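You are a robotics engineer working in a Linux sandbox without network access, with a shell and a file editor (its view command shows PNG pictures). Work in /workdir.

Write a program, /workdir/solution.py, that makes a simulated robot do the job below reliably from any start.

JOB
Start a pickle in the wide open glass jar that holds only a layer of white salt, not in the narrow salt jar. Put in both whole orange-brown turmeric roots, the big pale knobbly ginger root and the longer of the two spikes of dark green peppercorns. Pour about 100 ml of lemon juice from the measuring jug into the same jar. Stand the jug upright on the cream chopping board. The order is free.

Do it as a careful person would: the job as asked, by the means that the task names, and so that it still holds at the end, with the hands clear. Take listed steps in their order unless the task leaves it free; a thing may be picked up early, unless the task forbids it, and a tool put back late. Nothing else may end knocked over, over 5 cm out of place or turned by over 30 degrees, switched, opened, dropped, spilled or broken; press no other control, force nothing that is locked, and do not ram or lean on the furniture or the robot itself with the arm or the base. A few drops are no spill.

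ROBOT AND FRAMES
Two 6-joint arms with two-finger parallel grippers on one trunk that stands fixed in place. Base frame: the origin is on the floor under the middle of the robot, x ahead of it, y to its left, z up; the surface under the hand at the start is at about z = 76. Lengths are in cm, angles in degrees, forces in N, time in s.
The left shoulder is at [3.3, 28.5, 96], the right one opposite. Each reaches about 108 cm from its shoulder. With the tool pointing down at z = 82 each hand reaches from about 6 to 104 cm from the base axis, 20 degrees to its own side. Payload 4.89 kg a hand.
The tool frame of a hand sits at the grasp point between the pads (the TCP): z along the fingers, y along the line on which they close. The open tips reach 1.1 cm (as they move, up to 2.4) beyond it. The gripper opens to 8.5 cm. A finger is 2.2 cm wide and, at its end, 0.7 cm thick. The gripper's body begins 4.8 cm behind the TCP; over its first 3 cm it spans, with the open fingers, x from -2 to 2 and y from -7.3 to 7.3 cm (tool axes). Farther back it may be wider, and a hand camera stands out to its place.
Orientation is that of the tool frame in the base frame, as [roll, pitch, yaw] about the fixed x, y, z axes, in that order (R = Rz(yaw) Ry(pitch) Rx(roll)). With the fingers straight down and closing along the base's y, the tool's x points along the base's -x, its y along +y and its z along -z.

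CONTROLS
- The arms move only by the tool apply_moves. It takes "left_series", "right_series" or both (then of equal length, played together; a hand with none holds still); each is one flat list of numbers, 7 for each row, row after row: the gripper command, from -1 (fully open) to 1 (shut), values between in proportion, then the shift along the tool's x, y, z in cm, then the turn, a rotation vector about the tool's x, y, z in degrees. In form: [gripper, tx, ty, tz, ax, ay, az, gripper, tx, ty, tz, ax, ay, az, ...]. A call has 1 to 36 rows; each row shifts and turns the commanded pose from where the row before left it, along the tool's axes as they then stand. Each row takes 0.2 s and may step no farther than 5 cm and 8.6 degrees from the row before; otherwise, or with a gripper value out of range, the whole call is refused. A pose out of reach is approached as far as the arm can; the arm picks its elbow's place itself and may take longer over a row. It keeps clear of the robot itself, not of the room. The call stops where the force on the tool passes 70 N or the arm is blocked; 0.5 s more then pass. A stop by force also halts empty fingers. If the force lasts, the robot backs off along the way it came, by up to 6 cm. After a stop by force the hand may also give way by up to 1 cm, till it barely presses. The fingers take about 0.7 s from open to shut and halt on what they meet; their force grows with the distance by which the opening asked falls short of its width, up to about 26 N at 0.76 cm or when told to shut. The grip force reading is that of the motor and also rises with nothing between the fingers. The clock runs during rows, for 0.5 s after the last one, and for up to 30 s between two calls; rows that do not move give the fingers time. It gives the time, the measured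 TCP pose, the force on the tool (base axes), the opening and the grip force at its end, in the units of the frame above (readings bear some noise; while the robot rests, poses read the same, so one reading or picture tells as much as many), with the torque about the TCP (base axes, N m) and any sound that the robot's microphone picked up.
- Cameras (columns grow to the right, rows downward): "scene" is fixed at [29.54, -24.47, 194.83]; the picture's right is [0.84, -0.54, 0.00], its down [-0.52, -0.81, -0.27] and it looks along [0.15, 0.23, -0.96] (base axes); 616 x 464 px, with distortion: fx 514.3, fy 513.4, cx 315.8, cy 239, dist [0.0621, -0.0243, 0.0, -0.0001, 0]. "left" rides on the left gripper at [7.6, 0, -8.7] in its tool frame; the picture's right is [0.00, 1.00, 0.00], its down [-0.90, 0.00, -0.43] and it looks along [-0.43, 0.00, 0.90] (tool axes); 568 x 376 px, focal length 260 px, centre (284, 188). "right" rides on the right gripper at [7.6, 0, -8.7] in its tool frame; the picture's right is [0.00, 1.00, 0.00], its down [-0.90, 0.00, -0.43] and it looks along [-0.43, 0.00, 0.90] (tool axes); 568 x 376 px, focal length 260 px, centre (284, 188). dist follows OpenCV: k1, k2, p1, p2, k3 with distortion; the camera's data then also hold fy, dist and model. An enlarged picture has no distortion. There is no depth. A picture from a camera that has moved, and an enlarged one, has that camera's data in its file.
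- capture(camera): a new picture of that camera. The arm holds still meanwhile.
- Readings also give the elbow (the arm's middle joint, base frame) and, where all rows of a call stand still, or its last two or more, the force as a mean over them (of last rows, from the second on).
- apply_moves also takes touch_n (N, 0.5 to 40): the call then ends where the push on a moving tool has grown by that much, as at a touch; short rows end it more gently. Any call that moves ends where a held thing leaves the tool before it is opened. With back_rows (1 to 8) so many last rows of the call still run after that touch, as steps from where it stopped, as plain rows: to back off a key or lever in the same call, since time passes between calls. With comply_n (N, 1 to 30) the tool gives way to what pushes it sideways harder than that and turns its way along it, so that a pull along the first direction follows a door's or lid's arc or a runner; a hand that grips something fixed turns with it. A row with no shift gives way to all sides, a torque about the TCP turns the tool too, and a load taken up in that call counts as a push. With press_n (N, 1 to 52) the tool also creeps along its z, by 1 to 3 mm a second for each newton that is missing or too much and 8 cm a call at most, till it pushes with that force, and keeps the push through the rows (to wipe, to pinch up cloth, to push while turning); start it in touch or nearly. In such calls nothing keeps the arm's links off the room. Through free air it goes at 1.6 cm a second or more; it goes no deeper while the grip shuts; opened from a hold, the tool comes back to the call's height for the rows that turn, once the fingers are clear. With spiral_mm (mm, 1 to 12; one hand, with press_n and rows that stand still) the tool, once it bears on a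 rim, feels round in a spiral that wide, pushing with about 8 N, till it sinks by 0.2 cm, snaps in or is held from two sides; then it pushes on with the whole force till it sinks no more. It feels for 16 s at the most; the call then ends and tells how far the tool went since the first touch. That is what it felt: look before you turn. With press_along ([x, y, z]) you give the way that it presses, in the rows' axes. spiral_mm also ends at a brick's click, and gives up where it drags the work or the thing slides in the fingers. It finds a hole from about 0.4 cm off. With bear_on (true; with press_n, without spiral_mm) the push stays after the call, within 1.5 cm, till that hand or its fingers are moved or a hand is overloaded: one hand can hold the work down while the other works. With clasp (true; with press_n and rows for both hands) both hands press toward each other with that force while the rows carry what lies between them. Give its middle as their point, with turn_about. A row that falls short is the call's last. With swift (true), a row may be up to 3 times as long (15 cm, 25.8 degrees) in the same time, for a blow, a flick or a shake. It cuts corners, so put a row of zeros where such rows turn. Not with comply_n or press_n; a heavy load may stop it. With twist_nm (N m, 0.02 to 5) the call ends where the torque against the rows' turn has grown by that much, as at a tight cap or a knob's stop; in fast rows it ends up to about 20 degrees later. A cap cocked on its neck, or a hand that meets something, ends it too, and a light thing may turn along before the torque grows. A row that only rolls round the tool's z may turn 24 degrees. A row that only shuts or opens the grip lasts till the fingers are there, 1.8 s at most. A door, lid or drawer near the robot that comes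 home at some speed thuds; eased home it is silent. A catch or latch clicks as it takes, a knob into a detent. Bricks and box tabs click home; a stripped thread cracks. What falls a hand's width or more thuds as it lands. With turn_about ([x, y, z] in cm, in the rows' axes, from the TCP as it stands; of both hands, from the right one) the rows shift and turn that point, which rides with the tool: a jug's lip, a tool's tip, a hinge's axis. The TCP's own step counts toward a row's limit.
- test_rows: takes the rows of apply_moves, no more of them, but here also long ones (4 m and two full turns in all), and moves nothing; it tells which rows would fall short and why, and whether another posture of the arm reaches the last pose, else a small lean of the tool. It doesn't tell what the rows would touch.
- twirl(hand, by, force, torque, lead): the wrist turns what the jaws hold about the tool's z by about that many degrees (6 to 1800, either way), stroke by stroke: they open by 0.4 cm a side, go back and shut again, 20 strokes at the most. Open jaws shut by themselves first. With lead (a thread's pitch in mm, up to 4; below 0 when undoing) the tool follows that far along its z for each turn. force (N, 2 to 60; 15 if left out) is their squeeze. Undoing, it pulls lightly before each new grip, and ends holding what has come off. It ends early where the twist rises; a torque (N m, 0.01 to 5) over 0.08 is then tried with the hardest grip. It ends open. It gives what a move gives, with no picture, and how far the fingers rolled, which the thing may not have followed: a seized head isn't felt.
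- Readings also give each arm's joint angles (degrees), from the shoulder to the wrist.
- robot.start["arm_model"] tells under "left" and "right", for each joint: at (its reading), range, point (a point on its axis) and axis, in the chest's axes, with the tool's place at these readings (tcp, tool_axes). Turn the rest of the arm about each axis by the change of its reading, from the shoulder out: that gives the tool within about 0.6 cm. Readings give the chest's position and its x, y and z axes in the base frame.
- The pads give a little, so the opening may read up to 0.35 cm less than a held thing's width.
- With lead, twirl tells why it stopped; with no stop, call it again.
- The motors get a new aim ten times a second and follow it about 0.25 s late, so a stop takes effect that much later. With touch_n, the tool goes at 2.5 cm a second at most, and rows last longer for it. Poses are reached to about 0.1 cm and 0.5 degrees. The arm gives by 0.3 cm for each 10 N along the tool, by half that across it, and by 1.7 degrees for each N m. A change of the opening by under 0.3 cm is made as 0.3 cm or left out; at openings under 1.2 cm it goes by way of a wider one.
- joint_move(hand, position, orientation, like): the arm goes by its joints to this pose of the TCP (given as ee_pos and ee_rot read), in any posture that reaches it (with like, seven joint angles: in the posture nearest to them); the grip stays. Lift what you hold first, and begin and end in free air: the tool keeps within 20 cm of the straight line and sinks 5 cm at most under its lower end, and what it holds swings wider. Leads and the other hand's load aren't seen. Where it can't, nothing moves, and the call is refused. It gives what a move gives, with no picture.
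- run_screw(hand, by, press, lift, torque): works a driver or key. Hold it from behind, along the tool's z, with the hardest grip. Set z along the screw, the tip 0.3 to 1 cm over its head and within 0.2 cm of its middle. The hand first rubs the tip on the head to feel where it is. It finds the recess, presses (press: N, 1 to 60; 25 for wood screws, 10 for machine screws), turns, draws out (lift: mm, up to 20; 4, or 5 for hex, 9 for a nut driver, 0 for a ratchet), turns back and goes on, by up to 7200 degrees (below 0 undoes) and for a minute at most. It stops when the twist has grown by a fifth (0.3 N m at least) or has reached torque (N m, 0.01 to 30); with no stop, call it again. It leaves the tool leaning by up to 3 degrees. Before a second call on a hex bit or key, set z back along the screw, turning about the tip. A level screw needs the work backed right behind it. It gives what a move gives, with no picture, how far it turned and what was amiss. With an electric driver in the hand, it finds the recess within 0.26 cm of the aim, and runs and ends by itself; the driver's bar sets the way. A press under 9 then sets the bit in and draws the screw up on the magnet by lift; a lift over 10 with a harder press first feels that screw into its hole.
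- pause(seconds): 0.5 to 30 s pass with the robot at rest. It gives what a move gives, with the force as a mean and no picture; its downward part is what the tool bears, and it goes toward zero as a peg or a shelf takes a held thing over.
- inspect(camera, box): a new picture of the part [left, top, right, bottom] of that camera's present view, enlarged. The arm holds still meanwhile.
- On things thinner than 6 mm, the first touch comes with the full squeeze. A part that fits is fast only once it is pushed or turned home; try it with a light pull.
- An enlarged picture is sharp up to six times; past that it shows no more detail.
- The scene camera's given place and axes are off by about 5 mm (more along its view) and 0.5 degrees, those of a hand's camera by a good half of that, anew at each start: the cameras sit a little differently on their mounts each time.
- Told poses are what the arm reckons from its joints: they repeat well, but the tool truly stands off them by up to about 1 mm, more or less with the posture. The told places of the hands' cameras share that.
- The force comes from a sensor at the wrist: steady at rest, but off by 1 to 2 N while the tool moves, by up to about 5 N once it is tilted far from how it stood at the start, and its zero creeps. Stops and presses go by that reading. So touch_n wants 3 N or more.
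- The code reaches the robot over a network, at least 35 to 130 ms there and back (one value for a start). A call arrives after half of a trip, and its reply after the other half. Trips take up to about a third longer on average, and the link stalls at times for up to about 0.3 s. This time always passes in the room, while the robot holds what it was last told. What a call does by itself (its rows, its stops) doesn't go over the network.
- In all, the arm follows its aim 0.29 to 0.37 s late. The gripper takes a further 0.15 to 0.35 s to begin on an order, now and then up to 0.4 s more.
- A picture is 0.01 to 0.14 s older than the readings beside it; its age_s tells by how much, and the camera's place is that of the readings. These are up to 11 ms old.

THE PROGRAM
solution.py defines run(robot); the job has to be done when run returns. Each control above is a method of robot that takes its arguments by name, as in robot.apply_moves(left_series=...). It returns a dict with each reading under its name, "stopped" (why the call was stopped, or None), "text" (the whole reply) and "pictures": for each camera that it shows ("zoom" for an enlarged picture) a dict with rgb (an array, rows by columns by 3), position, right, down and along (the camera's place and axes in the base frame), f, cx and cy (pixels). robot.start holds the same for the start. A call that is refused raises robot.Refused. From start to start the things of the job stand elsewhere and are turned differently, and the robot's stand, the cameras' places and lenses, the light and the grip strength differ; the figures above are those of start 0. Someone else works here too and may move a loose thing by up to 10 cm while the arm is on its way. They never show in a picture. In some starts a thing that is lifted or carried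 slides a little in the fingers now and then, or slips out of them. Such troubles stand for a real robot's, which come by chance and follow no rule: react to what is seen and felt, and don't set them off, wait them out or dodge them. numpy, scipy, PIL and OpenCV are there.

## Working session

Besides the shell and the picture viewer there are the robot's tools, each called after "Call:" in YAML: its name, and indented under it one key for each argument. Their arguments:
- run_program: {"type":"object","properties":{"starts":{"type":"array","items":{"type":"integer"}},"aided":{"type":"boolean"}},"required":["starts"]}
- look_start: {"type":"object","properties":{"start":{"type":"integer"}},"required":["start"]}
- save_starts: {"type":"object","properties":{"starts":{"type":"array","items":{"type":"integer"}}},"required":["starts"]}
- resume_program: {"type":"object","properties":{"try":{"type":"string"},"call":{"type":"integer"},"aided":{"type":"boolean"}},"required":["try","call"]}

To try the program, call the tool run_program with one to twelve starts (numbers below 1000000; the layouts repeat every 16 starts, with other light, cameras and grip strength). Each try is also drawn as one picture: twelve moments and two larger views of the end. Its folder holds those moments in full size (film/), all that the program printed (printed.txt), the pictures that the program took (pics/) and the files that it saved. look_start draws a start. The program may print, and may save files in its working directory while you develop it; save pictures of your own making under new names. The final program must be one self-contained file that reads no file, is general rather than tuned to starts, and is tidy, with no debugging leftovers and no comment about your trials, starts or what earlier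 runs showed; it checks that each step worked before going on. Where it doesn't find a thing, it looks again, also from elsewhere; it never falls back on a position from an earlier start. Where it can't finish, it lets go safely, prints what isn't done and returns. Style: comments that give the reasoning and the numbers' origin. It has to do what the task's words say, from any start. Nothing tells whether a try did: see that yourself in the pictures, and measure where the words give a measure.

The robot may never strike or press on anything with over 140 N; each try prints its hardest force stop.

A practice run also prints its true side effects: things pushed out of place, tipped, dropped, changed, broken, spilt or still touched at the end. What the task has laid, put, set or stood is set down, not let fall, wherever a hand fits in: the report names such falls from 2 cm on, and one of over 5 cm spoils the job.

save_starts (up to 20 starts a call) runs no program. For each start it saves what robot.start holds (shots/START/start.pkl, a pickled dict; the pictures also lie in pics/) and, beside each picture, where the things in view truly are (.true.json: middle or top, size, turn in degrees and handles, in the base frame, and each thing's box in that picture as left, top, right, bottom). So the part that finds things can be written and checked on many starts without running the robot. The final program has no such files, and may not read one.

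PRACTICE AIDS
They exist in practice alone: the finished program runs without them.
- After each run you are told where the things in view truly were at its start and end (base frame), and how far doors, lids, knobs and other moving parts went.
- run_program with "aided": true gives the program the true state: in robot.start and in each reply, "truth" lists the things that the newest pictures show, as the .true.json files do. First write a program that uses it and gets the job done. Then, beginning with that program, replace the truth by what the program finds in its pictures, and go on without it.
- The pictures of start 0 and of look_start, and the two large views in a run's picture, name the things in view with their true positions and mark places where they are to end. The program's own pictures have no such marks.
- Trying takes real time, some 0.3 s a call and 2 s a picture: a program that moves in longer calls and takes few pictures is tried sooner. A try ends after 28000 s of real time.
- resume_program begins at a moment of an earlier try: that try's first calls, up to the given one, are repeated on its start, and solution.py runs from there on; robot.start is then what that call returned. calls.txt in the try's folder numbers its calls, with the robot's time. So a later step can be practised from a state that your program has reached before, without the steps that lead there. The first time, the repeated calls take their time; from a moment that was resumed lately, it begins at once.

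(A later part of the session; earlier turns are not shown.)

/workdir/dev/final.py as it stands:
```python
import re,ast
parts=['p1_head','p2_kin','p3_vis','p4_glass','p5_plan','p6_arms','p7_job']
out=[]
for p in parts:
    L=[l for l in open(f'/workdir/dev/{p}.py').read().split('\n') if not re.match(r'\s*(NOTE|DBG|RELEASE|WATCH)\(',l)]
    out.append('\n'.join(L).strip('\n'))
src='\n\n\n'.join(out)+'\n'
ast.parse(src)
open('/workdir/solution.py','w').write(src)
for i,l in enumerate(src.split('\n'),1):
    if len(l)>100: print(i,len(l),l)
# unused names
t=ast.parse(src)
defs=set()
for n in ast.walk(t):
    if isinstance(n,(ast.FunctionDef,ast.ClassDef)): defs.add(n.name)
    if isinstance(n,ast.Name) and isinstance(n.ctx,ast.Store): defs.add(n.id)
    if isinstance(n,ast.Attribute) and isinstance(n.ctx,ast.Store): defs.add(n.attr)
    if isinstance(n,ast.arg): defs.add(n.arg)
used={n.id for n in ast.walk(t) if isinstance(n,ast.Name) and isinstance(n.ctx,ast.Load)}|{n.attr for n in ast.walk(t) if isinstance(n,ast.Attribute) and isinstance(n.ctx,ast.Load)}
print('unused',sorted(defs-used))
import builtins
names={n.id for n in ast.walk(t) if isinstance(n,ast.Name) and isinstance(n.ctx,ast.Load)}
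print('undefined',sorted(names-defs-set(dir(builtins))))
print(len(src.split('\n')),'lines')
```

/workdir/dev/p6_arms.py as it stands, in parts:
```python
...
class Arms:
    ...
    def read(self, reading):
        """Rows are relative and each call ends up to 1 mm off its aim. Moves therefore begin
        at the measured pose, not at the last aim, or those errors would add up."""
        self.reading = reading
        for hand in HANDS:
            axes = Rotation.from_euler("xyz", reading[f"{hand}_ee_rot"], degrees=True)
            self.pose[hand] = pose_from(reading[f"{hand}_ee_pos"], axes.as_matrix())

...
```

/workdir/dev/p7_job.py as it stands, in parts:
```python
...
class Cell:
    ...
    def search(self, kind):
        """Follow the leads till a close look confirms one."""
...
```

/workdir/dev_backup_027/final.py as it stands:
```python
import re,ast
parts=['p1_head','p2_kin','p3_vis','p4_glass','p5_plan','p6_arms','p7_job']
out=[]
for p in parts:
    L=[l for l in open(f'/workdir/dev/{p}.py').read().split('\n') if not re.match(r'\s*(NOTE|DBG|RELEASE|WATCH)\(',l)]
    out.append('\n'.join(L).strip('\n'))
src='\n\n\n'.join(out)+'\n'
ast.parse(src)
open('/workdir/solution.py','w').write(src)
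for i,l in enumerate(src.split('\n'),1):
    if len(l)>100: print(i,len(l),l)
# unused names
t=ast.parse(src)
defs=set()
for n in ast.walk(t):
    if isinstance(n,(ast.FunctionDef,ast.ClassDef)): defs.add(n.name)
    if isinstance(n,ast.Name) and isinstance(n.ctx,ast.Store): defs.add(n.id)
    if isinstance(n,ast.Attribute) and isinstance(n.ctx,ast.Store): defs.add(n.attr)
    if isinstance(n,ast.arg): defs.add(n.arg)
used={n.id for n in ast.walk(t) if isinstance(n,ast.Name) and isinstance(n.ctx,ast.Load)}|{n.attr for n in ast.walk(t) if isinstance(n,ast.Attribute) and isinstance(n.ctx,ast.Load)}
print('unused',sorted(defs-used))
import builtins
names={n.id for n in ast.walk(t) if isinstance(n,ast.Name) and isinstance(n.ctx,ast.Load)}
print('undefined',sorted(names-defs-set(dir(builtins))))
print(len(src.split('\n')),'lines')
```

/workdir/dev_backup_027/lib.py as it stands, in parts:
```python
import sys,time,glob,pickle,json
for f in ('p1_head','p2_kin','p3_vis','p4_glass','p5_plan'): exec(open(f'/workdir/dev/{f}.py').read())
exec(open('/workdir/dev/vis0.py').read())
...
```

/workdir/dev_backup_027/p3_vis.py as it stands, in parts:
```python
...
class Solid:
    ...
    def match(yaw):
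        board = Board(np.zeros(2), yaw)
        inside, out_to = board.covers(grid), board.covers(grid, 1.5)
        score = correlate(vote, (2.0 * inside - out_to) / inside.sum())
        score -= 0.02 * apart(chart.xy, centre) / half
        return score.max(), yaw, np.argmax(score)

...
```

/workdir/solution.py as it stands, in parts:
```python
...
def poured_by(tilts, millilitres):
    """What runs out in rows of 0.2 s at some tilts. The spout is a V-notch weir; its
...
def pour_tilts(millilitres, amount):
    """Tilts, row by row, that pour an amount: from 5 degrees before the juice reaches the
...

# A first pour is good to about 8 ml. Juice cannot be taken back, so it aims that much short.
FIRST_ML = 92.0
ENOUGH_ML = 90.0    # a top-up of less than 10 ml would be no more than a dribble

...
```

Call:
run_program:
  starts: [56,57,58,59,60,61,62,78]
  aided: true

```text
start 56: the program ran to its end; ended at 389 s after 187 calls; force stops 0; side effects: none; picture: runs/031_start56/film.png
truly, at the start (base frame, cm): turmeric root middle [48.1, -18.8, 76.8], turned 114.0 degrees; wide jar middle [56.8, 22.6, 83.6], turned -74.0 degrees; turmeric root middle [58.3, -20.3, 76.8], turned -99.0 degrees; ginger root middle [84.3, -17.5, 77.4], turned -55.0 degrees; green pepper spike middle [88.5, 12.4, 77.4], turned -138.0 degrees; measuring jug middle [57.9, -0.4, 81.8], turned 75.0 degrees; chopping board top [93.8, 12.1, 76.8], turned 133.0 degrees
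truly, at the end (base frame, cm): turmeric root middle [55.0, 26.7, 78.8], turned 133.0 degrees; wide jar middle [56.8, 22.6, 83.6], turned -74.0 degrees; ginger root middle [56.8, 20.8, 80.3], turned -101.0 degrees; measuring jug middle [91.2, 11.3, 82.6], turned 149.0 degrees; chopping board top [93.8, 12.1, 76.8], turned 133.0 degrees
truly, parts that move: lighter button slides from 0 (shut) to 4 (open) mm: -0 at the start, -0 to -0 on the way, -0 at the end
Done; 96 ml of juice were poured. 813 s real 22 s cpu

start 57: the program ran to its end; ended at 313 s after 156 calls; force stops 0; side effects: none; picture: runs/031_start57/film.png
truly, at the start (base frame, cm): turmeric root middle [53.5, 0.7, 76.8], turned -53.0 degrees; wide jar middle [55.4, 19.4, 83.6], turned 4.0 degrees; turmeric root middle [38.5, -23.8, 76.8], turned -173.0 degrees; ginger root middle [58.0, -17.0, 77.4], turned -37.0 degrees; green pepper spike middle [89.6, -10.2, 77.4], turned -115.0 degrees; measuring jug middle [41.3, 10.2, 81.8], turned -101.0 degrees; chopping board top [84.8, -7.8, 76.8], turned 88.0 degrees
truly, at the end (base frame, cm): wide jar middle [55.4, 19.4, 83.6], turned 4.0 degrees; ginger root middle [57.3, 19.6, 80.6], turned 2.0 degrees; measuring jug middle [81.8, -6.4, 82.6], turned 105.0 degrees; chopping board top [84.8, -7.8, 76.8], turned 88.0 degrees
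truly, parts that move: lighter button slides from 0 (shut) to 4 (open) mm: -0 at the start, -0 to -0 on the way, -0 at the end
Done; 109 ml of juice were poured. 818 s real 21 s cpu

start 58: the program ran to its end; ended at 341 s after 168 calls; force stops 0; side effects: none; picture: runs/031_start58/film.png
truly, at the start (base frame, cm): turmeric root middle [39.5, -6.8, 76.8], turned 9.0 degrees; wide jar middle [55.9, 9.6, 83.6], turned -82.0 degrees; turmeric root middle [29.4, -29.6, 76.8], turned -170.0 degrees; ginger root middle [56.4, -32.7, 77.4], turned -91.0 degrees; green pepper spike middle [86.4, -22.0, 77.4], turned -20.0 degrees; measuring jug middle [61.2, -6.4, 81.8], turned 164.0 degrees; chopping board top [84.9, -22.7, 76.8], turned 88.0 degrees; orange lid middle [73.0, -54.0, 88.9], turned 90.0 degrees
truly, at the end (base frame, cm): turmeric root middle [57.3, 11.8, 77.9], turned 137.0 degrees; wide jar middle [55.9, 9.6, 83.6], turned -82.0 degrees; ginger root middle [55.1, 10.7, 81.6], turned 132.0 degrees; green pepper spike middle [59.1, 8.8, 78.7], turned 102.0 degrees; measuring jug middle [86.7, -23.1, 82.6], turned 8.0 degrees; chopping board top [84.9, -22.7, 76.8], turned 88.0 degrees
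truly, parts that move: lighter button slides from 0 (shut) to 4 (open) mm: -0 at the start, -0 to -0 on the way, -0 at the end
  ** MOVED 313.5 measuring jug 2.2 [ 86.2 -21.9  82.7] [[35.91, 62.02, 118.12], [89.5, -22.76, 92.88]]
  ** MOVED 315.7 measuring jug 1.6 [ 87.3 -23.   82.7] [[35.91, 62.02, 118.13], [83.37, -22.65, 101.54]]
Done; 119 ml of juice were poured. 904 s real 22 s cpu

start 59: the program ran to its end; ended at 387 s after 181 calls; force stops 0; side effects: none; picture: runs/031_start59/film.png
truly, at the start (base frame, cm): turmeric root middle [42.6, 19.4, 76.8], turned 169.0 degrees; wide jar middle [65.5, 26.5, 83.6], turned -104.0 degrees; turmeric root middle [44.5, -11.0, 76.8], turned 47.0 degrees; ginger root middle [49.7, -27.8, 77.4], turned 171.0 degrees; green pepper spike middle [78.4, -7.2, 77.4], turned 138.0 degrees; measuring jug middle [41.1, 7.9, 81.8], turned -161.0 degrees; chopping board top [79.8, -7.8, 76.8], turned 88.0 degrees; orange lid middle [68.0, -39.0, 88.9], turned 90.0 degrees; small pickle jar middle [68.0, -39.0, 82.9], turned 90.0 degrees
truly, at the end (base frame, cm): wide jar middle [65.5, 26.5, 83.6], turned -104.0 degrees; ginger root middle [64.4, 24.9, 81.4], turned -149.0 degrees; measuring jug middle [78.7, -6.6, 82.6], turned 101.0 degrees; chopping board top [79.8, -7.8, 76.8], turned 88.0 degrees
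truly, parts that move: lighter button slides from 0 (shut) to 4 (open) mm: -0 at the start, -0 to -0 on the way, -0 at the end
Done; 107 ml of juice were poured. 972 s real 22 s cpu

start 60: the program ran to its end; ended at 314 s after 156 calls; force stops 0; side effects: none; picture: runs/031_start60/film.png
truly, at the start (base frame, cm): turmeric root middle [27.4, 0.7, 76.8], turned -54.0 degrees; wide jar middle [60.1, 21.7, 83.6], turned 166.0 degrees; turmeric root middle [26.4, -9.9, 76.8], turned -150.0 degrees; ginger root middle [52.1, 2.2, 77.4], turned -164.0 degrees; green pepper spike middle [81.8, -4.7, 77.4], turned -2.0 degrees; measuring jug middle [45.0, 17.3, 81.8], turned -96.0 degrees; chopping board top [79.8, -7.8, 76.8], turned 88.0 degrees; orange lid middle [68.0, -39.0, 88.9], turned 90.0 degrees
truly, at the end (base frame, cm): wide jar middle [60.1, 21.7, 83.6], turned 166.0 degrees; turmeric root middle [60.8, 23.4, 78.0], turned 91.0 degrees; ginger root middle [58.4, 21.3, 81.4], turned 172.0 degrees; measuring jug middle [78.4, -6.4, 82.6], turned 111.0 degrees; chopping board top [79.8, -7.8, 76.8], turned 88.0 degrees
truly, parts that move: lighter button slides from 0 (shut) to 4 (open) mm: -0 at the start, -0 to -0 on the way, -0 at the end
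Done; 108 ml of juice were poured. 785 s real 21 s cpu

start 61: the program ran to its end; ended at 327 s after 158 calls; force stops 0; side effects: none; picture: runs/031_start61/film.png
truly, at the start (base frame, cm): turmeric root middle [46.9, -12.5, 76.8], turned 93.0 degrees; wide jar middle [60.1, 17.0, 83.6], turned 90.0 degrees; turmeric root middle [32.5, -42.9, 76.8], turned 166.0 degrees; ginger root middle [62.2, -28.8, 77.4], turned 87.0 degrees; green pepper spike middle [79.8, -15.0, 77.4], turned 164.0 degrees; measuring jug middle [52.5, 0.2, 81.8], turned 108.0 degrees; chopping board top [79.8, -17.8, 76.8], turned 88.0 degrees; orange lid middle [68.0, -49.0, 88.9], turned 90.0 degrees; small pickle jar middle [68.0, -49.0, 82.9], turned 90.0 degrees
truly, at the end (base frame, cm): wide jar middle [60.1, 17.0, 83.6], turned 90.0 degrees; turmeric root middle [58.0, 19.4, 77.6], turned -61.0 degrees; ginger root middle [61.0, 16.1, 79.1], turned 46.0 degrees; green pepper spike middle [58.2, 19.0, 80.4], turned -63.0 degrees; measuring jug middle [73.6, -16.2, 82.6], turned 124.0 degrees; chopping board top [79.8, -17.8, 76.8], turned 88.0 degrees; orange lid middle [68.0, -49.0, 88.9], turned 90.0 degrees
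truly, parts that move: lighter button slides from 0 (shut) to 4 (open) mm: -0 at the start, -0 to -0 on the way, -0 at the end
Done; 111 ml of juice were poured. 798 s real 20 s cpu

start 62: the program ran to its end; ended at 433 s after 216 calls; force stops 0; side effects: none; picture: runs/031_start62/film.png
truly, at the start (base frame, cm): turmeric root middle [41.6, -27.4, 76.8], turned 111.0 degrees; wide jar middle [60.0, 21.6, 83.6], turned 86.0 degrees; turmeric root middle [36.8, -15.3, 76.8], turned -156.0 degrees; ginger root middle [61.1, 4.1, 77.4], turned -55.0 degrees; green pepper spike middle [85.8, -12.3, 77.4], turned 68.0 degrees; measuring jug middle [39.7, 5.4, 81.8], turned 22.0 degrees; chopping board top [84.8, -12.8, 76.8], turned 88.0 degrees; orange lid middle [73.0, -44.0, 88.9], turned 90.0 degrees; green pepper spike middle [69.5, -7.2, 76.5], turned 90.0 degrees
truly, at the end (base frame, cm): wide jar middle [60.0, 21.6, 83.6], turned 86.0 degrees; turmeric root middle [63.2, 24.9, 77.6], turned 15.0 degrees; ginger root middle [59.0, 21.3, 81.4], turned -170.0 degrees; measuring jug middle [76.9, -11.4, 82.6], turned 120.0 degrees; chopping board top [84.8, -12.8, 76.8], turned 88.0 degrees
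truly, parts that move: lighter button slides from 0 (shut) to 4 (open) mm: -0 at the start, -0 to -0 on the way, -0 at the end
Trouble: the fingers are not flat on the jug's handle and wall.
Done; 101 ml of juice were poured. 1558 s real 26 s cpu

start 78: the program ran to its end; ended at 310 s after 156 calls; force stops 0; side effects: none; picture: runs/031_start78/film.png
truly, at the start (base frame, cm): turmeric root middle [41.6, -27.4, 76.8], turned 111.0 degrees; wide jar middle [60.0, 21.6, 83.6], turned 86.0 degrees; turmeric root middle [36.8, -15.3, 76.8], turned -156.0 degrees; ginger root middle [61.1, 4.1, 77.4], turned -55.0 degrees; green pepper spike middle [85.8, -12.3, 77.4], turned 68.0 degrees; measuring jug middle [39.7, 5.4, 81.8], turned 22.0 degrees; chopping board top [84.8, -12.8, 76.8], turned 88.0 degrees; orange lid middle [73.0, -44.0, 88.9], turned 90.0 degrees; small pickle jar middle [73.0, -44.0, 82.9], turned 90.0 degrees
truly, at the end (base frame, cm): wide jar middle [60.0, 21.6, 83.6], turned 86.0 degrees; ginger root middle [58.1, 22.4, 80.8], turned 178.0 degrees; measuring jug middle [78.6, -11.3, 82.6], turned 113.0 degrees
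Done; 100 ml of juice were poured. 795 s real 20 s cpu
```

```bash
cd /workdir && for d in runs/031_start*; do echo $d; grep -E " tip |poured|clamp|\] jug|approach" $d/log.txt | sed 's/before//; s/after/->/; s/array//g; s/  */ /g' | cut -c1-170; done; python3 - <<'EOF'
import glob,re,numpy as np
A=[]
for f in glob.glob('/workdir/runs/031_start*/log.txt'):
    for l in open(f):
        m=re.search(r'drift (\w) (\d+) (\S+) (\d+) (\{.*\}) (\w+) before \[(.*?)\] after \[(.*?)\]',l)
        if m and m[6]=='True': A.append((m[3],np.array(m[8].split(),float),f[14:25],m[2]))
for k in sorted({a[0] for a in A}):
    D=np.array([a[1] for a in A if a[0]==k]); print(k,len(D),D.mean(0).round(2),D.std(0).round(2),np.abs(D).max(0).round(2))
print([(a[0],a[2],a[3],a[1][:3].tolist()) for a in A if np.linalg.norm(a[1][:3])>0.3])
EOF
```

```text
runs/031_start56
[229] jug 241.33 0.0
[241] approach left 90.0 (([0.13, 0.06, 0. ]), 1.3282942868548275, 249.71687265786176)
[248] clamp 3.96 (([ 0.08, -4.74, 3.52]), ([0.02, 1.55, 2.72]), 1)
[251] clamp 3.96 (([ 0.1 , -4.73, 3.57]), ([0.02, 1.56, 2.69]), 1)
[262] clamp 3.96 (([-0. , -4.77, 3.49]), ([0.03, 1.5 , 2.73]), 1)
 drift l 266 tip 16 {} True [0. 0. 0. 0. 0. 0.] -> [-0. 0.03 0.01 -0.46 -0. 0. ]
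 drift l 274 tip 36 {} True [0. 0. 0. 0. 0. 0.] -> [-0.03 -0.02 0.04 0.34 -0. 0. ]
[274] poured -180 241.33 92.0 44.66 (([ 0.02, -4.84, 3.52]), ([0.02, 1.42, 2.78]), 44)
 drift l 279 tip 20 {} True [0. 0. 0. 0. 0. 0.] -> [ 0.06 -0.05 0. 0.1 0.09 0.1 ]
[310] jug 161.05 80.28
[313] approach left 90.0 (([0. , 0.03, 0. ]), -3.0992839299902926, 170.10265889738733)
[320] clamp 3.96 (([-0.05, -4.71, 3.54]), ([-0.09, 1.58, 2.61]), 0)
[323] clamp 3.96 (([-0.03, -4.69, 3.51]), ([-0.13, 1.51, 2.67]), 1)
[338] clamp 3.96 (([-0.05, -4.82, 3.44]), ([-0.16, 1.44, 2.66]), 1)
 drift l 342 tip 16 {} True [0. 0. 0. 0. 0. 0.] -> [ 0.03 -0.01 0. -0.31 0.15 -0.09]
 drift l 345 tip 12 {} True [0. 0. 0. 0. 0. 0.] -> [-0.06 -0.02 0.04 0.29 -0.15 0.09]
[345] poured -180 161.05 19.72 51.41 (([-0.06, -4.81, 3.48]), ([-0.18, 1.4 , 2.63]), 51)
 drift l 350 tip 20 {} True [0. 0. 0. 0. 0. 0.] -> [ 0.04 -0. -0.04 -0.1 0. 0. ]
[380] jug 145.13 96.2
[382] jug 145.34 95.99
Done; 96 ml of juice were poured.
runs/031_start57
[219] jug 265.98 0.0
[231] approach left -90.0 (([0.15, 0.02, 0. ]), -1.9909951360994569, 275.48759717829165)
[238] clamp 4.0 (([0.01, 4.84, 3.42]), ([ 0.04, -1.43, 2.66]), 1)
[241] clamp 3.96 (([-0. , 4.78, 3.53]), ([ 0.03, -1.48, 2.7 ]), 1)
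[253] clamp 3.96 (([-0.05, 4.76, 3.57]), ([ 0.07, -1.5 , 2.7 ]), 1)
 drift l 257 tip 16 {} True [0. 0. 0. 0. 0. 0.] -> [-0.05 0. -0.03 -0.34 0.1 -0.17]
 drift l 264 tip 36 {} True [0. 0. 0. 0. 0. 0.] -> [-0.01 -0.05 0.03 0.66 0.24 0.03]
[264] poured -180 265.98 92.0 42.54 (([0.2 , 4.74, 4.2 ]), ([ 0.59, -1.56, 3.19]), 44)
 drift l 269 tip 20 {} True [0. 0. 0. 0. 0. 0.] -> [-0.02 0.01 0. -0.4 -0.21 0.09]
[303] jug 156.45 109.53
[305] jug 156.51 109.47
Done; 109 ml of juice were poured.
runs/031_start58
[242] jug 252.36 0.0
[250] approach right 90.0 (([-0.03, 0.02, 0. ]), 2.2855941979615295, 266.65632726588467)
[257] clamp 3.94 (([-0. , -4.85, 3.5 ]), ([-0.1 , 1.47, 2.72]), 1)
[260] clamp 3.94 (([-0.03, -4.82, 3.52]), ([-0.14, 1.5 , 2.77]), 1)
[271] clamp 3.91 (([-0.21, -4.78, 4.16]), ([-0.69, 1.48, 3.11]), 1)
 drift r 275 tip 16 {} True [0. 0. 0. 0. 0. 0.] -> [ 0.02 0.02 -0. 0.4 -0.37 0.34]
 drift r 283 tip 36 {} True [0. 0. 0. 0. 0. 0.] -> [-0.02 0.01 -0.04 -0.42 0.21 -0.27]
[283] poured -30 252.36 92.0 43.73 (([-0.12, -4.76, 4.11]), ([-0.65, 1.49, 3.02]), 45)
 drift r 288 tip 20 {} True [0. 0. 0. 0. 0. 0.] -> [-0.04 -0.03 0.04 -0.04 0.13 -0.2 ]
[331] jug 134.58 117.78
[334] jug 133.72 118.64
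Done; 119 ml of juice were poured.
runs/031_start59
[231] jug 261.01 0.0
[237] approach left 90.0 (([-0.08, -0.07, 0. ]), 1.924996649649927, 264.17274421251074)
[244] clamp 4.01 (([-0.06, -4.84, 3.44]), ([-0.17, 1.49, 2.68]), 1)
[247] clamp 3.96 (([-0.08, -4.83, 3.51]), ([-0.18, 1.49, 2.75]), 1)
[264] clamp 3.96 (([-0.1 , -4.77, 3.51]), ([-0.19, 1.5 , 2.74]), 1)
 drift l 269 tip 16 {} True [0. 0. 0. 0. 0. 0.] -> [-0.01 -0.01 0. -0.39 -0.07 -0.1 ]
 drift l 277 tip 36 {} True [0. 0. 0. 0. 0. 0.] -> [ 0.06 0.01 -0.05 0.31 0.07 0.1 ]
[277] poured -180 261.01 92.0 42.99 (([-0.04, -4.79, 3.5 ]), ([-0.24, 1.45, 2.72]), 42)
 drift l 282 tip 20 {} True [0. 0. 0. 0. 0. 0.] -> [0.01 0.01 0.11 0.2 0.09 0.1 ]
[310] jug 182.92 78.08
[314] approach left 90.0 (([0.01, 0.09, 0. ]), -2.1553758809212695, 188.1399874308324)
[322] clamp 3.96 (([-0.01, -4.73, 3.62]), ([-0.09, 1.52, 2.73]), 1)
[325] clamp 3.96 (([ 0.02, -4.79, 3.55]), ([-0.06, 1.47, 2.69]), 1)
[337] clamp 3.96 (([-0.1 , -4.77, 3.57]), ([-0.1 , 1.49, 2.68]), 1)
 drift l 341 tip 16 {} True [0. 0. 0. 0. 0. 0.] -> [-0.03 0.02 -0.03 -0.11 -0.08 -0.1 ]
 drift l 345 tip 15 {} True [0. 0. 0. 0. 0. 0.] -> [ 0.01 0.01 -0.02 0.39 -0.08 -0.1 ]
[345] poured -180 182.92 21.92 49.51 (([-0.18, -4.76, 4.13]), ([-0.57, 1.56, 3.09]), 51)
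 drift l 350 tip 20 {} True [0. 0. 0. 0. 0. 0.] -> [ 0.05 0.01 0.01 -0.1 -0.09 -0.1 ]
[377] jug 154.32 106.69
[380] jug 154.06 106.94
Done; 107 ml of juice were poured.
runs/031_start60
[229] jug 277.59 0.0
[233] approach left -90.0 (([-0.17, -0.09, 0. ]), 2.8979297789165344, 289.01804435739587)
[239] clamp 3.95 (([-0.03, 4.73, 3.55]), ([-0.14, -1.45, 2.66]), 1)
[242] clamp 3.95 (([-0.09, 4.77, 3.55]), ([-0.1 , -1.43, 2.69]), 1)
[254] clamp 3.91 (([-0.23, 4.69, 4.1 ]), ([-0.61, -1.56, 3.04]), 1)
 drift l 258 tip 16 {} True [0. 0. 0. 0. 0. 0.] -> [-0.01 -0.01 0.07 -0.39 0. 0. ]
 drift l 266 tip 36 {} True [0. 0. 0. 0. 0. 0.] -> [ 0.01 0.04 -0.03 0.11 -0.08 0.03]
[266] poured -180 277.59 92.0 41.49 (([-0.21, 4.7 , 4.15]), ([-0.7 , -1.5 , 3.04]), 43)
 drift l 270 tip 20 {} True [0. 0. 0. 0. 0. 0.] -> [-0.01 -0.07 -0.07 0.1 -0.01 0.1 ]
[304] jug 169.77 107.82
[306] jug 169.72 107.87
Done; 108 ml of juice were poured.
runs/031_start61
[237] jug 335.32 0.0
[245] approach left 90.0 (([-0.13, 0.05, 0. ]), -0.06167874749729663, 345.5756367855484)
[251] clamp 3.97 (([ 0.18, -4.78, 3.86]), ([0.13, 1.46, 2.95]), 1)
[254] clamp 3.97 (([ 0.13, -4.74, 3.79]), ([0.08, 1.51, 2.95]), 1)
[266] clamp 4.0 (([-0.15, -4.81, 4.03]), ([-0.03, 1.44, 2.97]), 2)
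 drift l 270 tip 16 {} True [0. 0. 0. 0. 0. 0.] -> [-0.09 0.05 0.09 -0.33 -0.15 -0.07]
 drift l 278 tip 36 {} True [0. 0. 0. 0. 0. 0.] -> [ 0.02 0. -0.09 0.37 -0.15 -0.07]
[278] poured -180 335.32 92.0 35.72 (([-0.08, -4.81, 4.47]), ([0.02, 1.47, 3.38]), 37)
 drift l 283 tip 20 {} True [0. 0. 0. 0. 0. 0.] -> [ 0.01 0.02 -0.07 -0.1 0.09 0.1 ]
[319] jug 224.25 111.07
[321] jug 224.05 111.27
Done; 111 ml of juice were poured.
runs/031_start62
[229] jug 249.08 0.0
[234] approach left 90.0 (([-0.06, 0.04, 0. ]), 2.6038336538945543, 246.44291482110413)
[241] clamp 4.01 (([ 0. , -4.82, 3.51]), ([-0.02, 1.52, 2.75]), 1)
[244] clamp 3.95 (([ 0.02, -4.8 , 3.56]), ([-0.08, 1.49, 2.77]), 1)
[253] clamp 3.95 (([-0.05, -4.73, 3.54]), ([-0.06, 1.54, 2.75]), 1)
 drift l 257 tip 16 {} True [0. 0. 0. 0. 0. 0.] -> [-0.03 -0.02 0.04 -0.42 -0.31 -0.13]
 drift l 265 tip 36 {} True [0. 0. 0. 0. 0. 0.] -> [-0.03 0.02 -0.05 0.38 0.07 0.1 ]
[265] poured -180 249.08 92.0 44.02 (([ 0.02, -4.77, 3.66]), ([0.01, 1.47, 2.72]), 43)
 drift l 270 tip 20 {} True [0. 0. 0. 0. 0. 0.] -> [ 0.04 0.04 -0.01 -0.2 -0.01 0.1 ]
[297] jug 162.24 86.84
[301] approach left 90.0 (([-0.03, 0. , 0. ]), 1.8918630718645204, 161.48861733595965)
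[307] clamp 3.95 (([ 0.03, -4.74, 3.6 ]), ([0.05, 1.54, 2.71]), 1)
[310] clamp 3.95 (([-0.02, -4.7 , 3.58]), ([0.03, 1.49, 2.71]), 0)
[322] clamp 3.88 (([ 0.28, -4.74, 4.5 ]), ([0.91, 1.51, 3.41]), 1)
[358] jug 164.78 84.3
[362] approach left 90.0 (([-0.02, -0. , 0. ]), 1.5723693892697383, 162.3213611531938)
[369] clamp 3.95 (([-0. , -4.73, 3.55]), ([-0.01, 1.49, 2.68]), 0)
[372] clamp 3.95 (([-0. , -4.75, 3.49]), ([-0.05, 1.57, 2.64]), 0)
[383] clamp 3.95 (([-0.03, -4.71, 3.51]), ([-0.07, 1.54, 2.63]), 1)
 drift l 387 tip 16 {} True [0. 0. 0. 0. 0. 0.] -> [-0.04 0.05 0.03 -0.18 -0.09 -0.24]
 drift l 390 tip 12 {} True [0. 0. 0. 0. 0. 0.] -> [-0.01 0.01 -0.05 0.32 0.25 0.3 ]
[390] poured -180 164.78 15.7 51.08 (([ 0.02, -4.75, 3.55]), ([0. , 1.53, 2.6 ]), 51)
 drift l 395 tip 20 {} True [0. 0. 0. 0. 0. 0.] -> [ 0.01 0.02 0.06 -0.1 -0.09 -0.1 ]
[423] jug 148.03 101.05
[425] jug 148.17 100.91
Done; 101 ml of juice were poured.
runs/031_start78
[233] jug 323.36 0.0
[240] approach left 90.0 (([0. , 0.04, 0. ]), 2.2884298674473484, 315.7561495967332)
[246] clamp 3.94 (([-0.08, -4.81, 3.53]), ([-0.16, 1.53, 2.74]), 1)
[249] clamp 3.94 (([-0.08, -4.67, 4.34]), ([-0.2 , 1.51, 3.26]), 1)
[258] clamp 3.94 (([-0.09, -4.66, 4.4 ]), ([-0.21, 1.49, 3.34]), 1)
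 drift l 262 tip 16 {} True [0. 0. 0. 0. 0. 0.] -> [-0.05 -0.04 0.07 -0.5 -0.26 -0.27]
 drift l 270 tip 36 {} True [0. 0. 0. 0. 0. 0.] -> [ 0.09 0.03 -0.04 0.5 0.21 0.17]
[270] poured -180 323.36 92.0 37.0 (([-0.24, -4.66, 4.69]), ([-0.85, 1.48, 3.64]), 38)
 drift l 275 tip 20 {} True [0. 0. 0. 0. 0. 0.] -> [-0.04 0. 0.07 -0.2 -0.19 -0.11]
[300] jug 223.74 99.62
[303] jug 223.35 100.01
Done; 100 ml of juice were poured.
<genexpr> 66 [ 0.01 -0.   -0.01 -0.02 -0.01  0.02] [0.07 0.06 0.07 0.2  0.2  0.2 ] [0.28 0.19 0.24 0.56 0.52 0.39]
follow 309 [-0.   -0.   -0.    0.02  0.02  0.  ] [0.1  0.07 0.1  0.21 0.19 0.18] [0.44 0.28 0.45 0.58 0.62 0.5 ]
line 237 [ 0.    0.   -0.01 -0.01  0.   -0.01] [0.03 0.03 0.05 0.18 0.17 0.18] [0.15 0.1  0.17 0.5  0.47 0.49]
set_fingers 144 [-0.   -0.    0.   -0.    0.02 -0.  ] [0.02 0.02 0.02 0.11 0.12 0.11] [0.07 0.09 0.11 0.53 0.53 0.5 ]
tip 33 [-0.    0.    0.   -0.02 -0.02 -0.01] [0.04 0.03 0.05 0.33 0.15 0.14] [0.09 0.07 0.11 0.66 0.37 0.34]
[('follow', '031_start78', '140', [0.27, -0.1, 0.23]), ('follow', '031_start78', '310', [0.36, 0.08, 0.2]), ('follow', '031_start56', '55', [0.2, -0.04, 0.29]), ('follow', '031_start56', '236', [0.26, -0.1, -0.13]), ('follow', '031_start62', '58', [-0.18, -0.07, 0.3]), ('follow', '031_start62', '92', [0.28, 0.04, 0.11]), ('follow', '031_start62', '189', [0.31, 0.14, 0.1]), ('follow', '031_start62', '348', [0.12, 0.25, -0.19]), ('follow', '031_start62', '433', [0.05, -0.07, 0.35]), ('follow', '031_start59', '387', [-0.33, -0.19, -0.37]), ('<genexpr>', '031_start58', '298', [0.28, 0.19, 0.24]), ('follow', '031_start58', '340', [-0.07, 0.22, 0.25]), ('follow', '031_start60', '32', [-0.36, 0.02, -0.45]), ('follow', '031_start60', '142', [0.08, -0.28, -0.2]), ('follow', '031_start60', '314', [-0.34, -0.09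, -0.27]), ('follow', '031_start57', '32', [0.28, -0.25, -0.19]), ('follow', '031_start57', '137', [-0.31, 0.19, -0.22]), ('follow', '031_start57', '155', [-0.25, -0.08, -0.19]), ('follow', '031_start61', '197', [0.44, 0.03, 0.25])]
```

```bash
cd /workdir && python3 - <<'EOF'
import glob,re,numpy as np
first=[];top=[]
for f in sorted(glob.glob('runs/0*_start*/log.txt')):
    if int(f[5:8])<17: continue
    L=open(f).read().split('\n'); last=0
    for i,l in enumerate(L):
        m=re.match(r'\[\d+\] poured (\S+) (\S+) (\S+) (\S+)',l)
        if m:
            nxt=[re.match(r'\[\d+\] jug (\S+) (\S+)$',k) for k in L[i:]]; nxt=[n for n in nxt if n]
            if not nxt: continue
            got=float(m[2])-float(nxt[0][1]); aim=float(m[3])
            (first if aim>70 else top).append((f[5:16],aim,round(got-aim)))
print('first',first); e=np.array([x[2] for x in first]); print(len(e),e.mean(),e.std(),np.sort(e))
print('top',top)
EOF
```

```text
first [('018_start32', 92.0, 9), ('018_start34', 92.0, -6), ('018_start35', 92.0, -6), ('018_start37', 92.0, 3), ('018_start38', 92.0, -9), ('018_start39', 92.0, -3), ('018_start42', 92.0, 0), ('018_start44', 92.0, 8), ('019_start40', 92.0, 8), ('019_start41', 92.0, -2), ('019_start43', 92.0, -9), ('019_start45', 92.0, -6), ('019_start46', 92.0, 18), ('019_start48', 92.0, -1), ('019_start49', 92.0, 11), ('025_start47', 92.0, -10), ('025_start50', 92.0, -1), ('025_start52', 92.0, -15), ('025_start53', 92.0, 13), ('025_start54', 92.0, 3), ('026_start56', 92.0, -9), ('026_start57', 92.0, -7), ('026_start58', 92.0, -3), ('026_start59', 92.0, -9), ('026_start60', 92.0, -12), ('026_start61', 92.0, -12), ('026_start62', 92.0, -3), ('026_start63', 92.0, 21), ('026_start66', 92.0, -12), ('026_start67', 92.0, 11), ('030_start78', 92.0, -12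), ('031_start56', 92.0, -12), ('031_start57', 92.0, 18), ('031_start58', 92.0, 26), ('031_start59', 92.0, -14), ('031_start60', 92.0, 16), ('031_start61', 92.0, 19), ('031_start62', 92.0, -5), ('031_start78', 92.0, 8)]
39 0.358974358974359 11.161948133168673 [-15 -14 -12 -12 -12 -12 -12 -10  -9  -9  -9  -9  -7  -6  -6  -6  -5  -3
  -3  -3  -2  -1  -1   0   3   3   8   8   8   9  11  11  13  16  18  18
  19  21  26]
top [('017_start11', 62.02, 53), ('017_start11', 64.32, -37), ('017_start16', 55.37, 39), ('017_start16', 55.44, -44), ('017_start17', 63.53, 43), ('017_start17', 65.12, -40), ('017_start18', 58.71, 57), ('017_start18', 60.81, -50), ('017_start19', 62.94, 44), ('017_start19', 64.56, -56), ('017_start20', 59.84, 32), ('017_start20', 59.78, -44), ('017_start21', 55.47, 46), ('017_start21', 56.16, -37), ('017_start22', 64.04, 29), ('017_start22', 64.36, -52), ('017_start23', 61.37, 50), ('017_start23', 63.29, -49), ('017_start24', 56.8, 57), ('017_start24', 58.54, -24), ('017_start25', 58.71, 54), ('017_start25', 60.53, -29), ('017_start31', 60.2, 61), ('017_start31', 62.9, -22), ('018_start32', 12.0, -3), ('018_start32', 28.0, -12), ('018_start32', 18.0, 4), ('018_start34', 12.0, 0), ('018_start35', 12.0, -9), ('018_start35', 28.0, 4), ('018_start35', 18.0, 1), ('018_start37', 12.0, 2), ('018_start37', 28.0, -7), ('018_start37', 18.0, -9), ('018_start38', 12.0, -4), ('018_start38', 28.0, -6), ('018_start38', 18.0, -5), ('018_start39', 12.0, 5), ('018_start39', 28.0, -2), ('018_start39', 18.0, -2), ('018_start42', 12.0, -5), ('018_start42', 28.0, -4), ('018_start42', 18.0, -4), ('018_start44', 12.0, -4), ('018_start44', 28.0, 8), ('018_start44', 18.0, -9), ('019_start43', 17.02, -7), ('019_start45', 14.2, -4), ('025_start47', 18.27, -5), ('025_start52', 23.4, -3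), ('026_start56', 16.82, -10), ('026_start56', 10.32, -5), ('026_start57', 14.71, -15), ('026_start57', 14.94, -2), ('026_start58', 11.38, 8), ('026_start59', 17.11, 5), ('026_start60', 20.22, -10), ('026_start60', 10.02, 3), ('026_start61', 19.54, -4), ('026_start66', 19.98, -3), ('030_start78', 19.55, 1), ('031_start56', 19.72, -4), ('031_start59', 21.92, 7), ('031_start62', 15.7, 1)]
```

```bash
cd /workdir && python3 - <<'EOF'
def rep(f,a,b,n=1):
    p=f'dev/{f}.py'; s=open(p).read(); assert s.count(a)==n,(f,a,s.count(a)); open(p,'w').write(s.replace(a,b))
rep('p7_job','''# A first pour is good to about 8 ml. Juice cannot be taken back, so it aims that much short.
FIRST_ML = 92.0
''','''# A jug that slides in the fingers tips up to 2.5 degrees farther, which is worth 27 ml. Juice
# cannot be taken back, so the first pour aims that much under 110 ml and is then topped up.
FIRST_ML = 83.0
''')
EOF
python3 dev/final.py && cp solution.py dev/final_032.py && python3 - <<'EOF'
import sys; sys.path.insert(0,'/workdir')
import solution as S, numpy as np
for full in (230,280,340):
    for a in (83,30,12):
        t=S.pour_tilts(full,a); print(full,a,len(t),round(t[0],1),round(max(t),1),round(S.poured_by(t,full),1),round(np.abs(np.diff(t)).max(),1))
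EOF
```

```text
unused ['_', 'run']
undefined ['Rotation', 'cv2', 'dataclass', 'least_squares', 'np', 'product', 'trouble']
1605 lines
230 83 31 45.6 62.8 83.0 2.9
230 30 17 45.6 58.8 29.9 3.3
230 12 12 45.6 56.8 11.9 3.7
280 83 31 41.3 58.5 83.0 2.9
280 30 17 41.3 54.8 29.9 3.4
280 12 12 41.3 52.8 11.9 3.8
340 83 31 35.2 53.7 83.0 3.1
340 30 17 35.2 49.7 29.9 3.6
340 12 12 35.2 47.4 12.0 4.1
```

Call:
run_program:
  starts: [80,81,82,83,84,85,86,87]

```text
start 80: the program ran to its end; ended at 370 s after 183 calls; force stops 0; side effects: none; picture: runs/032_start80/film.png
truly, at the start (base frame, cm): turmeric root middle [25.2, -8.9, 76.8], turned 32.0 degrees; wide jar middle [61.4, 14.3, 83.6], turned 82.0 degrees; turmeric root middle [59.3, -24.4, 76.8], turned -99.0 degrees; ginger root middle [50.5, -33.6, 77.4], turned 96.0 degrees; green pepper spike middle [76.7, -8.7, 77.4], turned -60.0 degrees; measuring jug middle [39.8, -5.8, 81.8], turned -101.0 degrees; chopping board top [79.8, -12.8, 76.8], turned 88.0 degrees; orange lid middle [68.0, -44.0, 88.9], turned 90.0 degrees; small pickle jar middle [68.0, -44.0, 82.9], turned 90.0 degrees
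truly, at the end (base frame, cm): wide jar middle [61.4, 14.3, 83.6], turned 83.0 degrees; ginger root middle [62.4, 15.7, 80.9], turned -1.0 degrees; measuring jug middle [77.4, -11.7, 82.6], turned 119.0 degrees; chopping board top [79.8, -12.8, 76.8], turned 88.0 degrees
truly, parts that move: lighter button slides from 0 (shut) to 4 (open) mm: -0 at the start, -0 to -0 on the way, -0 at the end
Done; 101 ml of juice were poured.

start 81: the program ran to its end; ended at 333 s after 176 calls; force stops 0; side effects: none; picture: runs/032_start81/film.png
truly, at the start (base frame, cm): turmeric root middle [52.6, -17.7, 76.8], turned 98.0 degrees; wide jar middle [71.6, 7.2, 83.6], turned 53.0 degrees; turmeric root middle [68.4, -43.5, 76.8], turned -102.0 degrees; ginger root middle [62.2, -20.5, 77.4], turned -76.0 degrees; green pepper spike middle [93.6, -24.3, 77.4], turned -156.0 degrees; measuring jug middle [46.2, -3.1, 81.8], turned 163.0 degrees; chopping board top [89.9, -22.7, 76.8], turned 88.0 degrees; orange lid middle [78.0, -54.0, 88.9], turned 90.0 degrees
truly, at the end (base frame, cm): turmeric root middle [70.9, 10.9, 77.7], turned 154.0 degrees; wide jar middle [71.6, 7.2, 83.6], turned 53.0 degrees; ginger root middle [70.6, 5.8, 82.2], turned -87.0 degrees; measuring jug middle [87.0, -21.4, 82.6], turned 130.0 degrees; chopping board top [89.8, -22.7, 76.8], turned 88.0 degrees
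truly, parts that move: lighter button slides from 0 (shut) to 4 (open) mm: -0 at the start, -0 to -0 on the way, -0 at the end
Done; 101 ml of juice were poured.

start 82: the program ran to its end; ended at 360 s after 186 calls; force stops 0; side effects: none; picture: runs/032_start82/film.png
truly, at the start (base frame, cm): turmeric root middle [32.9, -14.4, 76.8], turned -26.0 degrees; wide jar middle [51.4, 7.7, 83.6], turned -140.0 degrees; turmeric root middle [52.9, -22.8, 76.8], turned 74.0 degrees; ginger root middle [53.6, -33.8, 77.4], turned 111.0 degrees; green pepper spike middle [85.3, -17.1, 77.4], turned -29.0 degrees; measuring jug middle [32.8, 0.2, 81.8], turned 0.0 degrees; chopping board top [79.8, -12.8, 76.8], turned 88.0 degrees; orange lid middle [68.0, -44.0, 88.9], turned 90.0 degrees
truly, at the end (base frame, cm): turmeric root middle [53.3, 9.9, 77.7], turned 141.0 degrees; wide jar middle [51.4, 7.7, 83.6], turned -140.0 degrees; ginger root middle [52.6, 8.1, 80.1], turned 13.0 degrees; measuring jug middle [79.7, -13.5, 82.6], turned -8.0 degrees; chopping board top [79.8, -12.8, 76.8], turned 88.0 degrees
Done; 110 ml of juice were poured.

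start 83: the program ran to its end; ended at 307 s after 157 calls; force stops 0; side effects: none; picture: runs/032_start83/film.png
truly, at the start (base frame, cm): turmeric root middle [77.9, -6.7, 76.8], turned 139.0 degrees; wide jar middle [56.7, 16.3, 83.6], turned -74.0 degrees; turmeric root middle [48.9, -12.7, 76.8], turned 3.0 degrees; ginger root middle [83.9, -21.2, 77.4], turned -133.0 degrees; green pepper spike middle [91.1, 14.8, 77.4], turned 95.0 degrees; measuring jug middle [66.6, -0.8, 81.8], turned -166.0 degrees; chopping board top [93.8, 12.1, 76.8], turned 133.0 degrees
truly, at the end (base frame, cm): wide jar middle [56.7, 16.3, 83.6], turned -74.0 degrees; ginger root middle [56.5, 16.2, 79.5], turned 56.0 degrees; measuring jug middle [92.0, 11.3, 82.6], turned 134.0 degrees; chopping board top [93.8, 12.1, 76.8], turned 133.0 degrees
truly, parts that move: lighter button slides from 0 (shut) to 4 (open) mm: -0 at the start, -0 to -0 on the way, -0 at the end
Done; 98 ml of juice were poured.

start 84: the program ran to its end; ended at 425 s after 203 calls; force stops 0; side effects: none; picture: runs/032_start84/film.png
truly, at the start (base frame, cm): turmeric root middle [62.5, -13.2, 76.8], turned -36.0 degrees; wide jar middle [71.9, 11.9, 83.6], turned -177.0 degrees; turmeric root middle [41.8, -37.9, 76.8], turned 24.0 degrees; ginger root middle [70.4, -23.0, 77.4], turned -10.0 degrees; green pepper spike middle [83.0, -17.9, 77.4], turned -176.0 degrees; measuring jug middle [54.0, -0.9, 81.8], turned -30.0 degrees; chopping board top [89.8, -17.8, 76.8], turned 88.0 degrees; orange lid middle [78.0, -49.0, 88.9], turned 90.0 degrees; small pickle jar middle [78.0, -49.0, 82.9], turned 90.0 degrees
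truly, at the end (base frame, cm): turmeric root middle [74.6, 12.8, 78.0], turned -105.0 degrees; wide jar middle [71.9, 11.9, 83.6], turned -177.0 degrees; ginger root middle [73.1, 12.4, 81.1], turned 77.0 degrees; measuring jug middle [87.4, -16.6, 82.6], turned 124.0 degrees; chopping board top [89.8, -17.8, 76.8], turned 88.0 degrees
truly, parts that move: lighter button slides from 0 (shut) to 4 (open) mm: -0 at the start, -0 to -0 on the way, -0 at the end
Done; 98 ml of juice were poured.

start 85: the program ran to its end; ended at 371 s after 184 calls; force stops 0; side effects: none; picture: runs/032_start85/film.png
truly, at the start (base frame, cm): turmeric root middle [45.2, -0.3, 76.8], turned -64.0 degrees; wide jar middle [67.2, 20.9, 83.6], turned -88.0 degrees; turmeric root middle [59.2, -19.8, 76.8], turned -47.0 degrees; ginger root middle [56.5, -2.6, 77.4], turned 44.0 degrees; green pepper spike middle [89.7, -10.4, 77.4], turned 122.0 degrees; measuring jug middle [42.7, 12.9, 81.8], turned -110.0 degrees; chopping board top [84.8, -7.8, 76.8], turned 88.0 degrees
truly, at the end (base frame, cm): wide jar middle [67.2, 20.9, 83.6], turned -88.0 degrees; ginger root middle [65.8, 19.3, 81.9], turned -159.0 degrees; green pepper spike middle [67.5, 22.9, 78.6], turned -62.0 degrees; measuring jug middle [81.1, -6.7, 82.6], turned 121.0 degrees; chopping board top [84.8, -7.8, 76.8], turned 88.0 degrees
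truly, parts that move: lighter button slides from 0 (shut) to 4 (open) mm: -0 at the start, -0 to -0 on the way, -0 at the end
Done; 96 ml of juice were poured.

start 86: the program ran to its end; ended at 294 s after 154 calls; force stops 0; side effects: none; picture: runs/032_start86/film.png
truly, at the start (base frame, cm): turmeric root middle [35.8, -26.3, 76.8], turned -168.0 degrees; wide jar middle [65.2, 22.4, 83.6], turned -35.0 degrees; turmeric root middle [32.2, -12.4, 76.8], turned 9.0 degrees; ginger root middle [58.5, -23.2, 77.4], turned 16.0 degrees; green pepper spike middle [76.5, -10.8, 77.4], turned -104.0 degrees; measuring jug middle [33.8, 5.5, 81.8], turned 107.0 degrees; chopping board top [79.8, -12.7, 76.8], turned 88.0 degrees
truly, at the end (base frame, cm): wide jar middle [65.2, 22.4, 83.6], turned -35.0 degrees; ginger root middle [65.1, 22.7, 79.1], turned -172.0 degrees; green pepper spike middle [65.4, 24.6, 79.7], turned -102.0 degrees; measuring jug middle [78.2, -11.5, 82.6], turned 117.0 degrees; chopping board top [79.8, -12.7, 76.8], turned 88.0 degrees
truly, parts that move: lighter button slides from 0 (shut) to 4 (open) mm: -0 at the start, -0 to -0 on the way, -0 at the end
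Done; 98 ml of juice were poured.

start 87: the program ran to its end; ended at 294 s after 153 calls; force stops 0; side effects: none; picture: runs/032_start87/film.png
truly, at the start (base frame, cm): turmeric root middle [38.4, 8.2, 76.8], turned 31.0 degrees; wide jar middle [60.1, 22.0, 83.6], turned 90.0 degrees; turmeric root middle [28.5, 2.0, 76.8], turned -134.0 degrees; ginger root middle [52.5, -25.2, 77.4], turned 63.0 degrees; green pepper spike middle [71.6, -8.4, 77.4], turned 165.0 degrees; measuring jug middle [50.0, 2.2, 81.8], turned -95.0 degrees; chopping board top [79.8, -12.8, 76.8], turned 88.0 degrees; orange lid middle [68.0, -44.0, 88.9], turned 90.0 degrees
truly, at the end (base frame, cm): turmeric root middle [64.4, 23.2, 78.5], turned 61.0 degrees; wide jar middle [60.1, 22.0, 83.6], turned 90.0 degrees; turmeric root middle [63.3, 19.4, 78.1], turned 4.0 degrees; measuring jug middle [77.7, -11.6, 82.6], turned 110.0 degrees
truly, parts that move: lighter button slides from 0 (shut) to 4 (open) mm: -0 at the start, -0 to -0 on the way, -0 at the end
Done; 92 ml of juice were poured.
```

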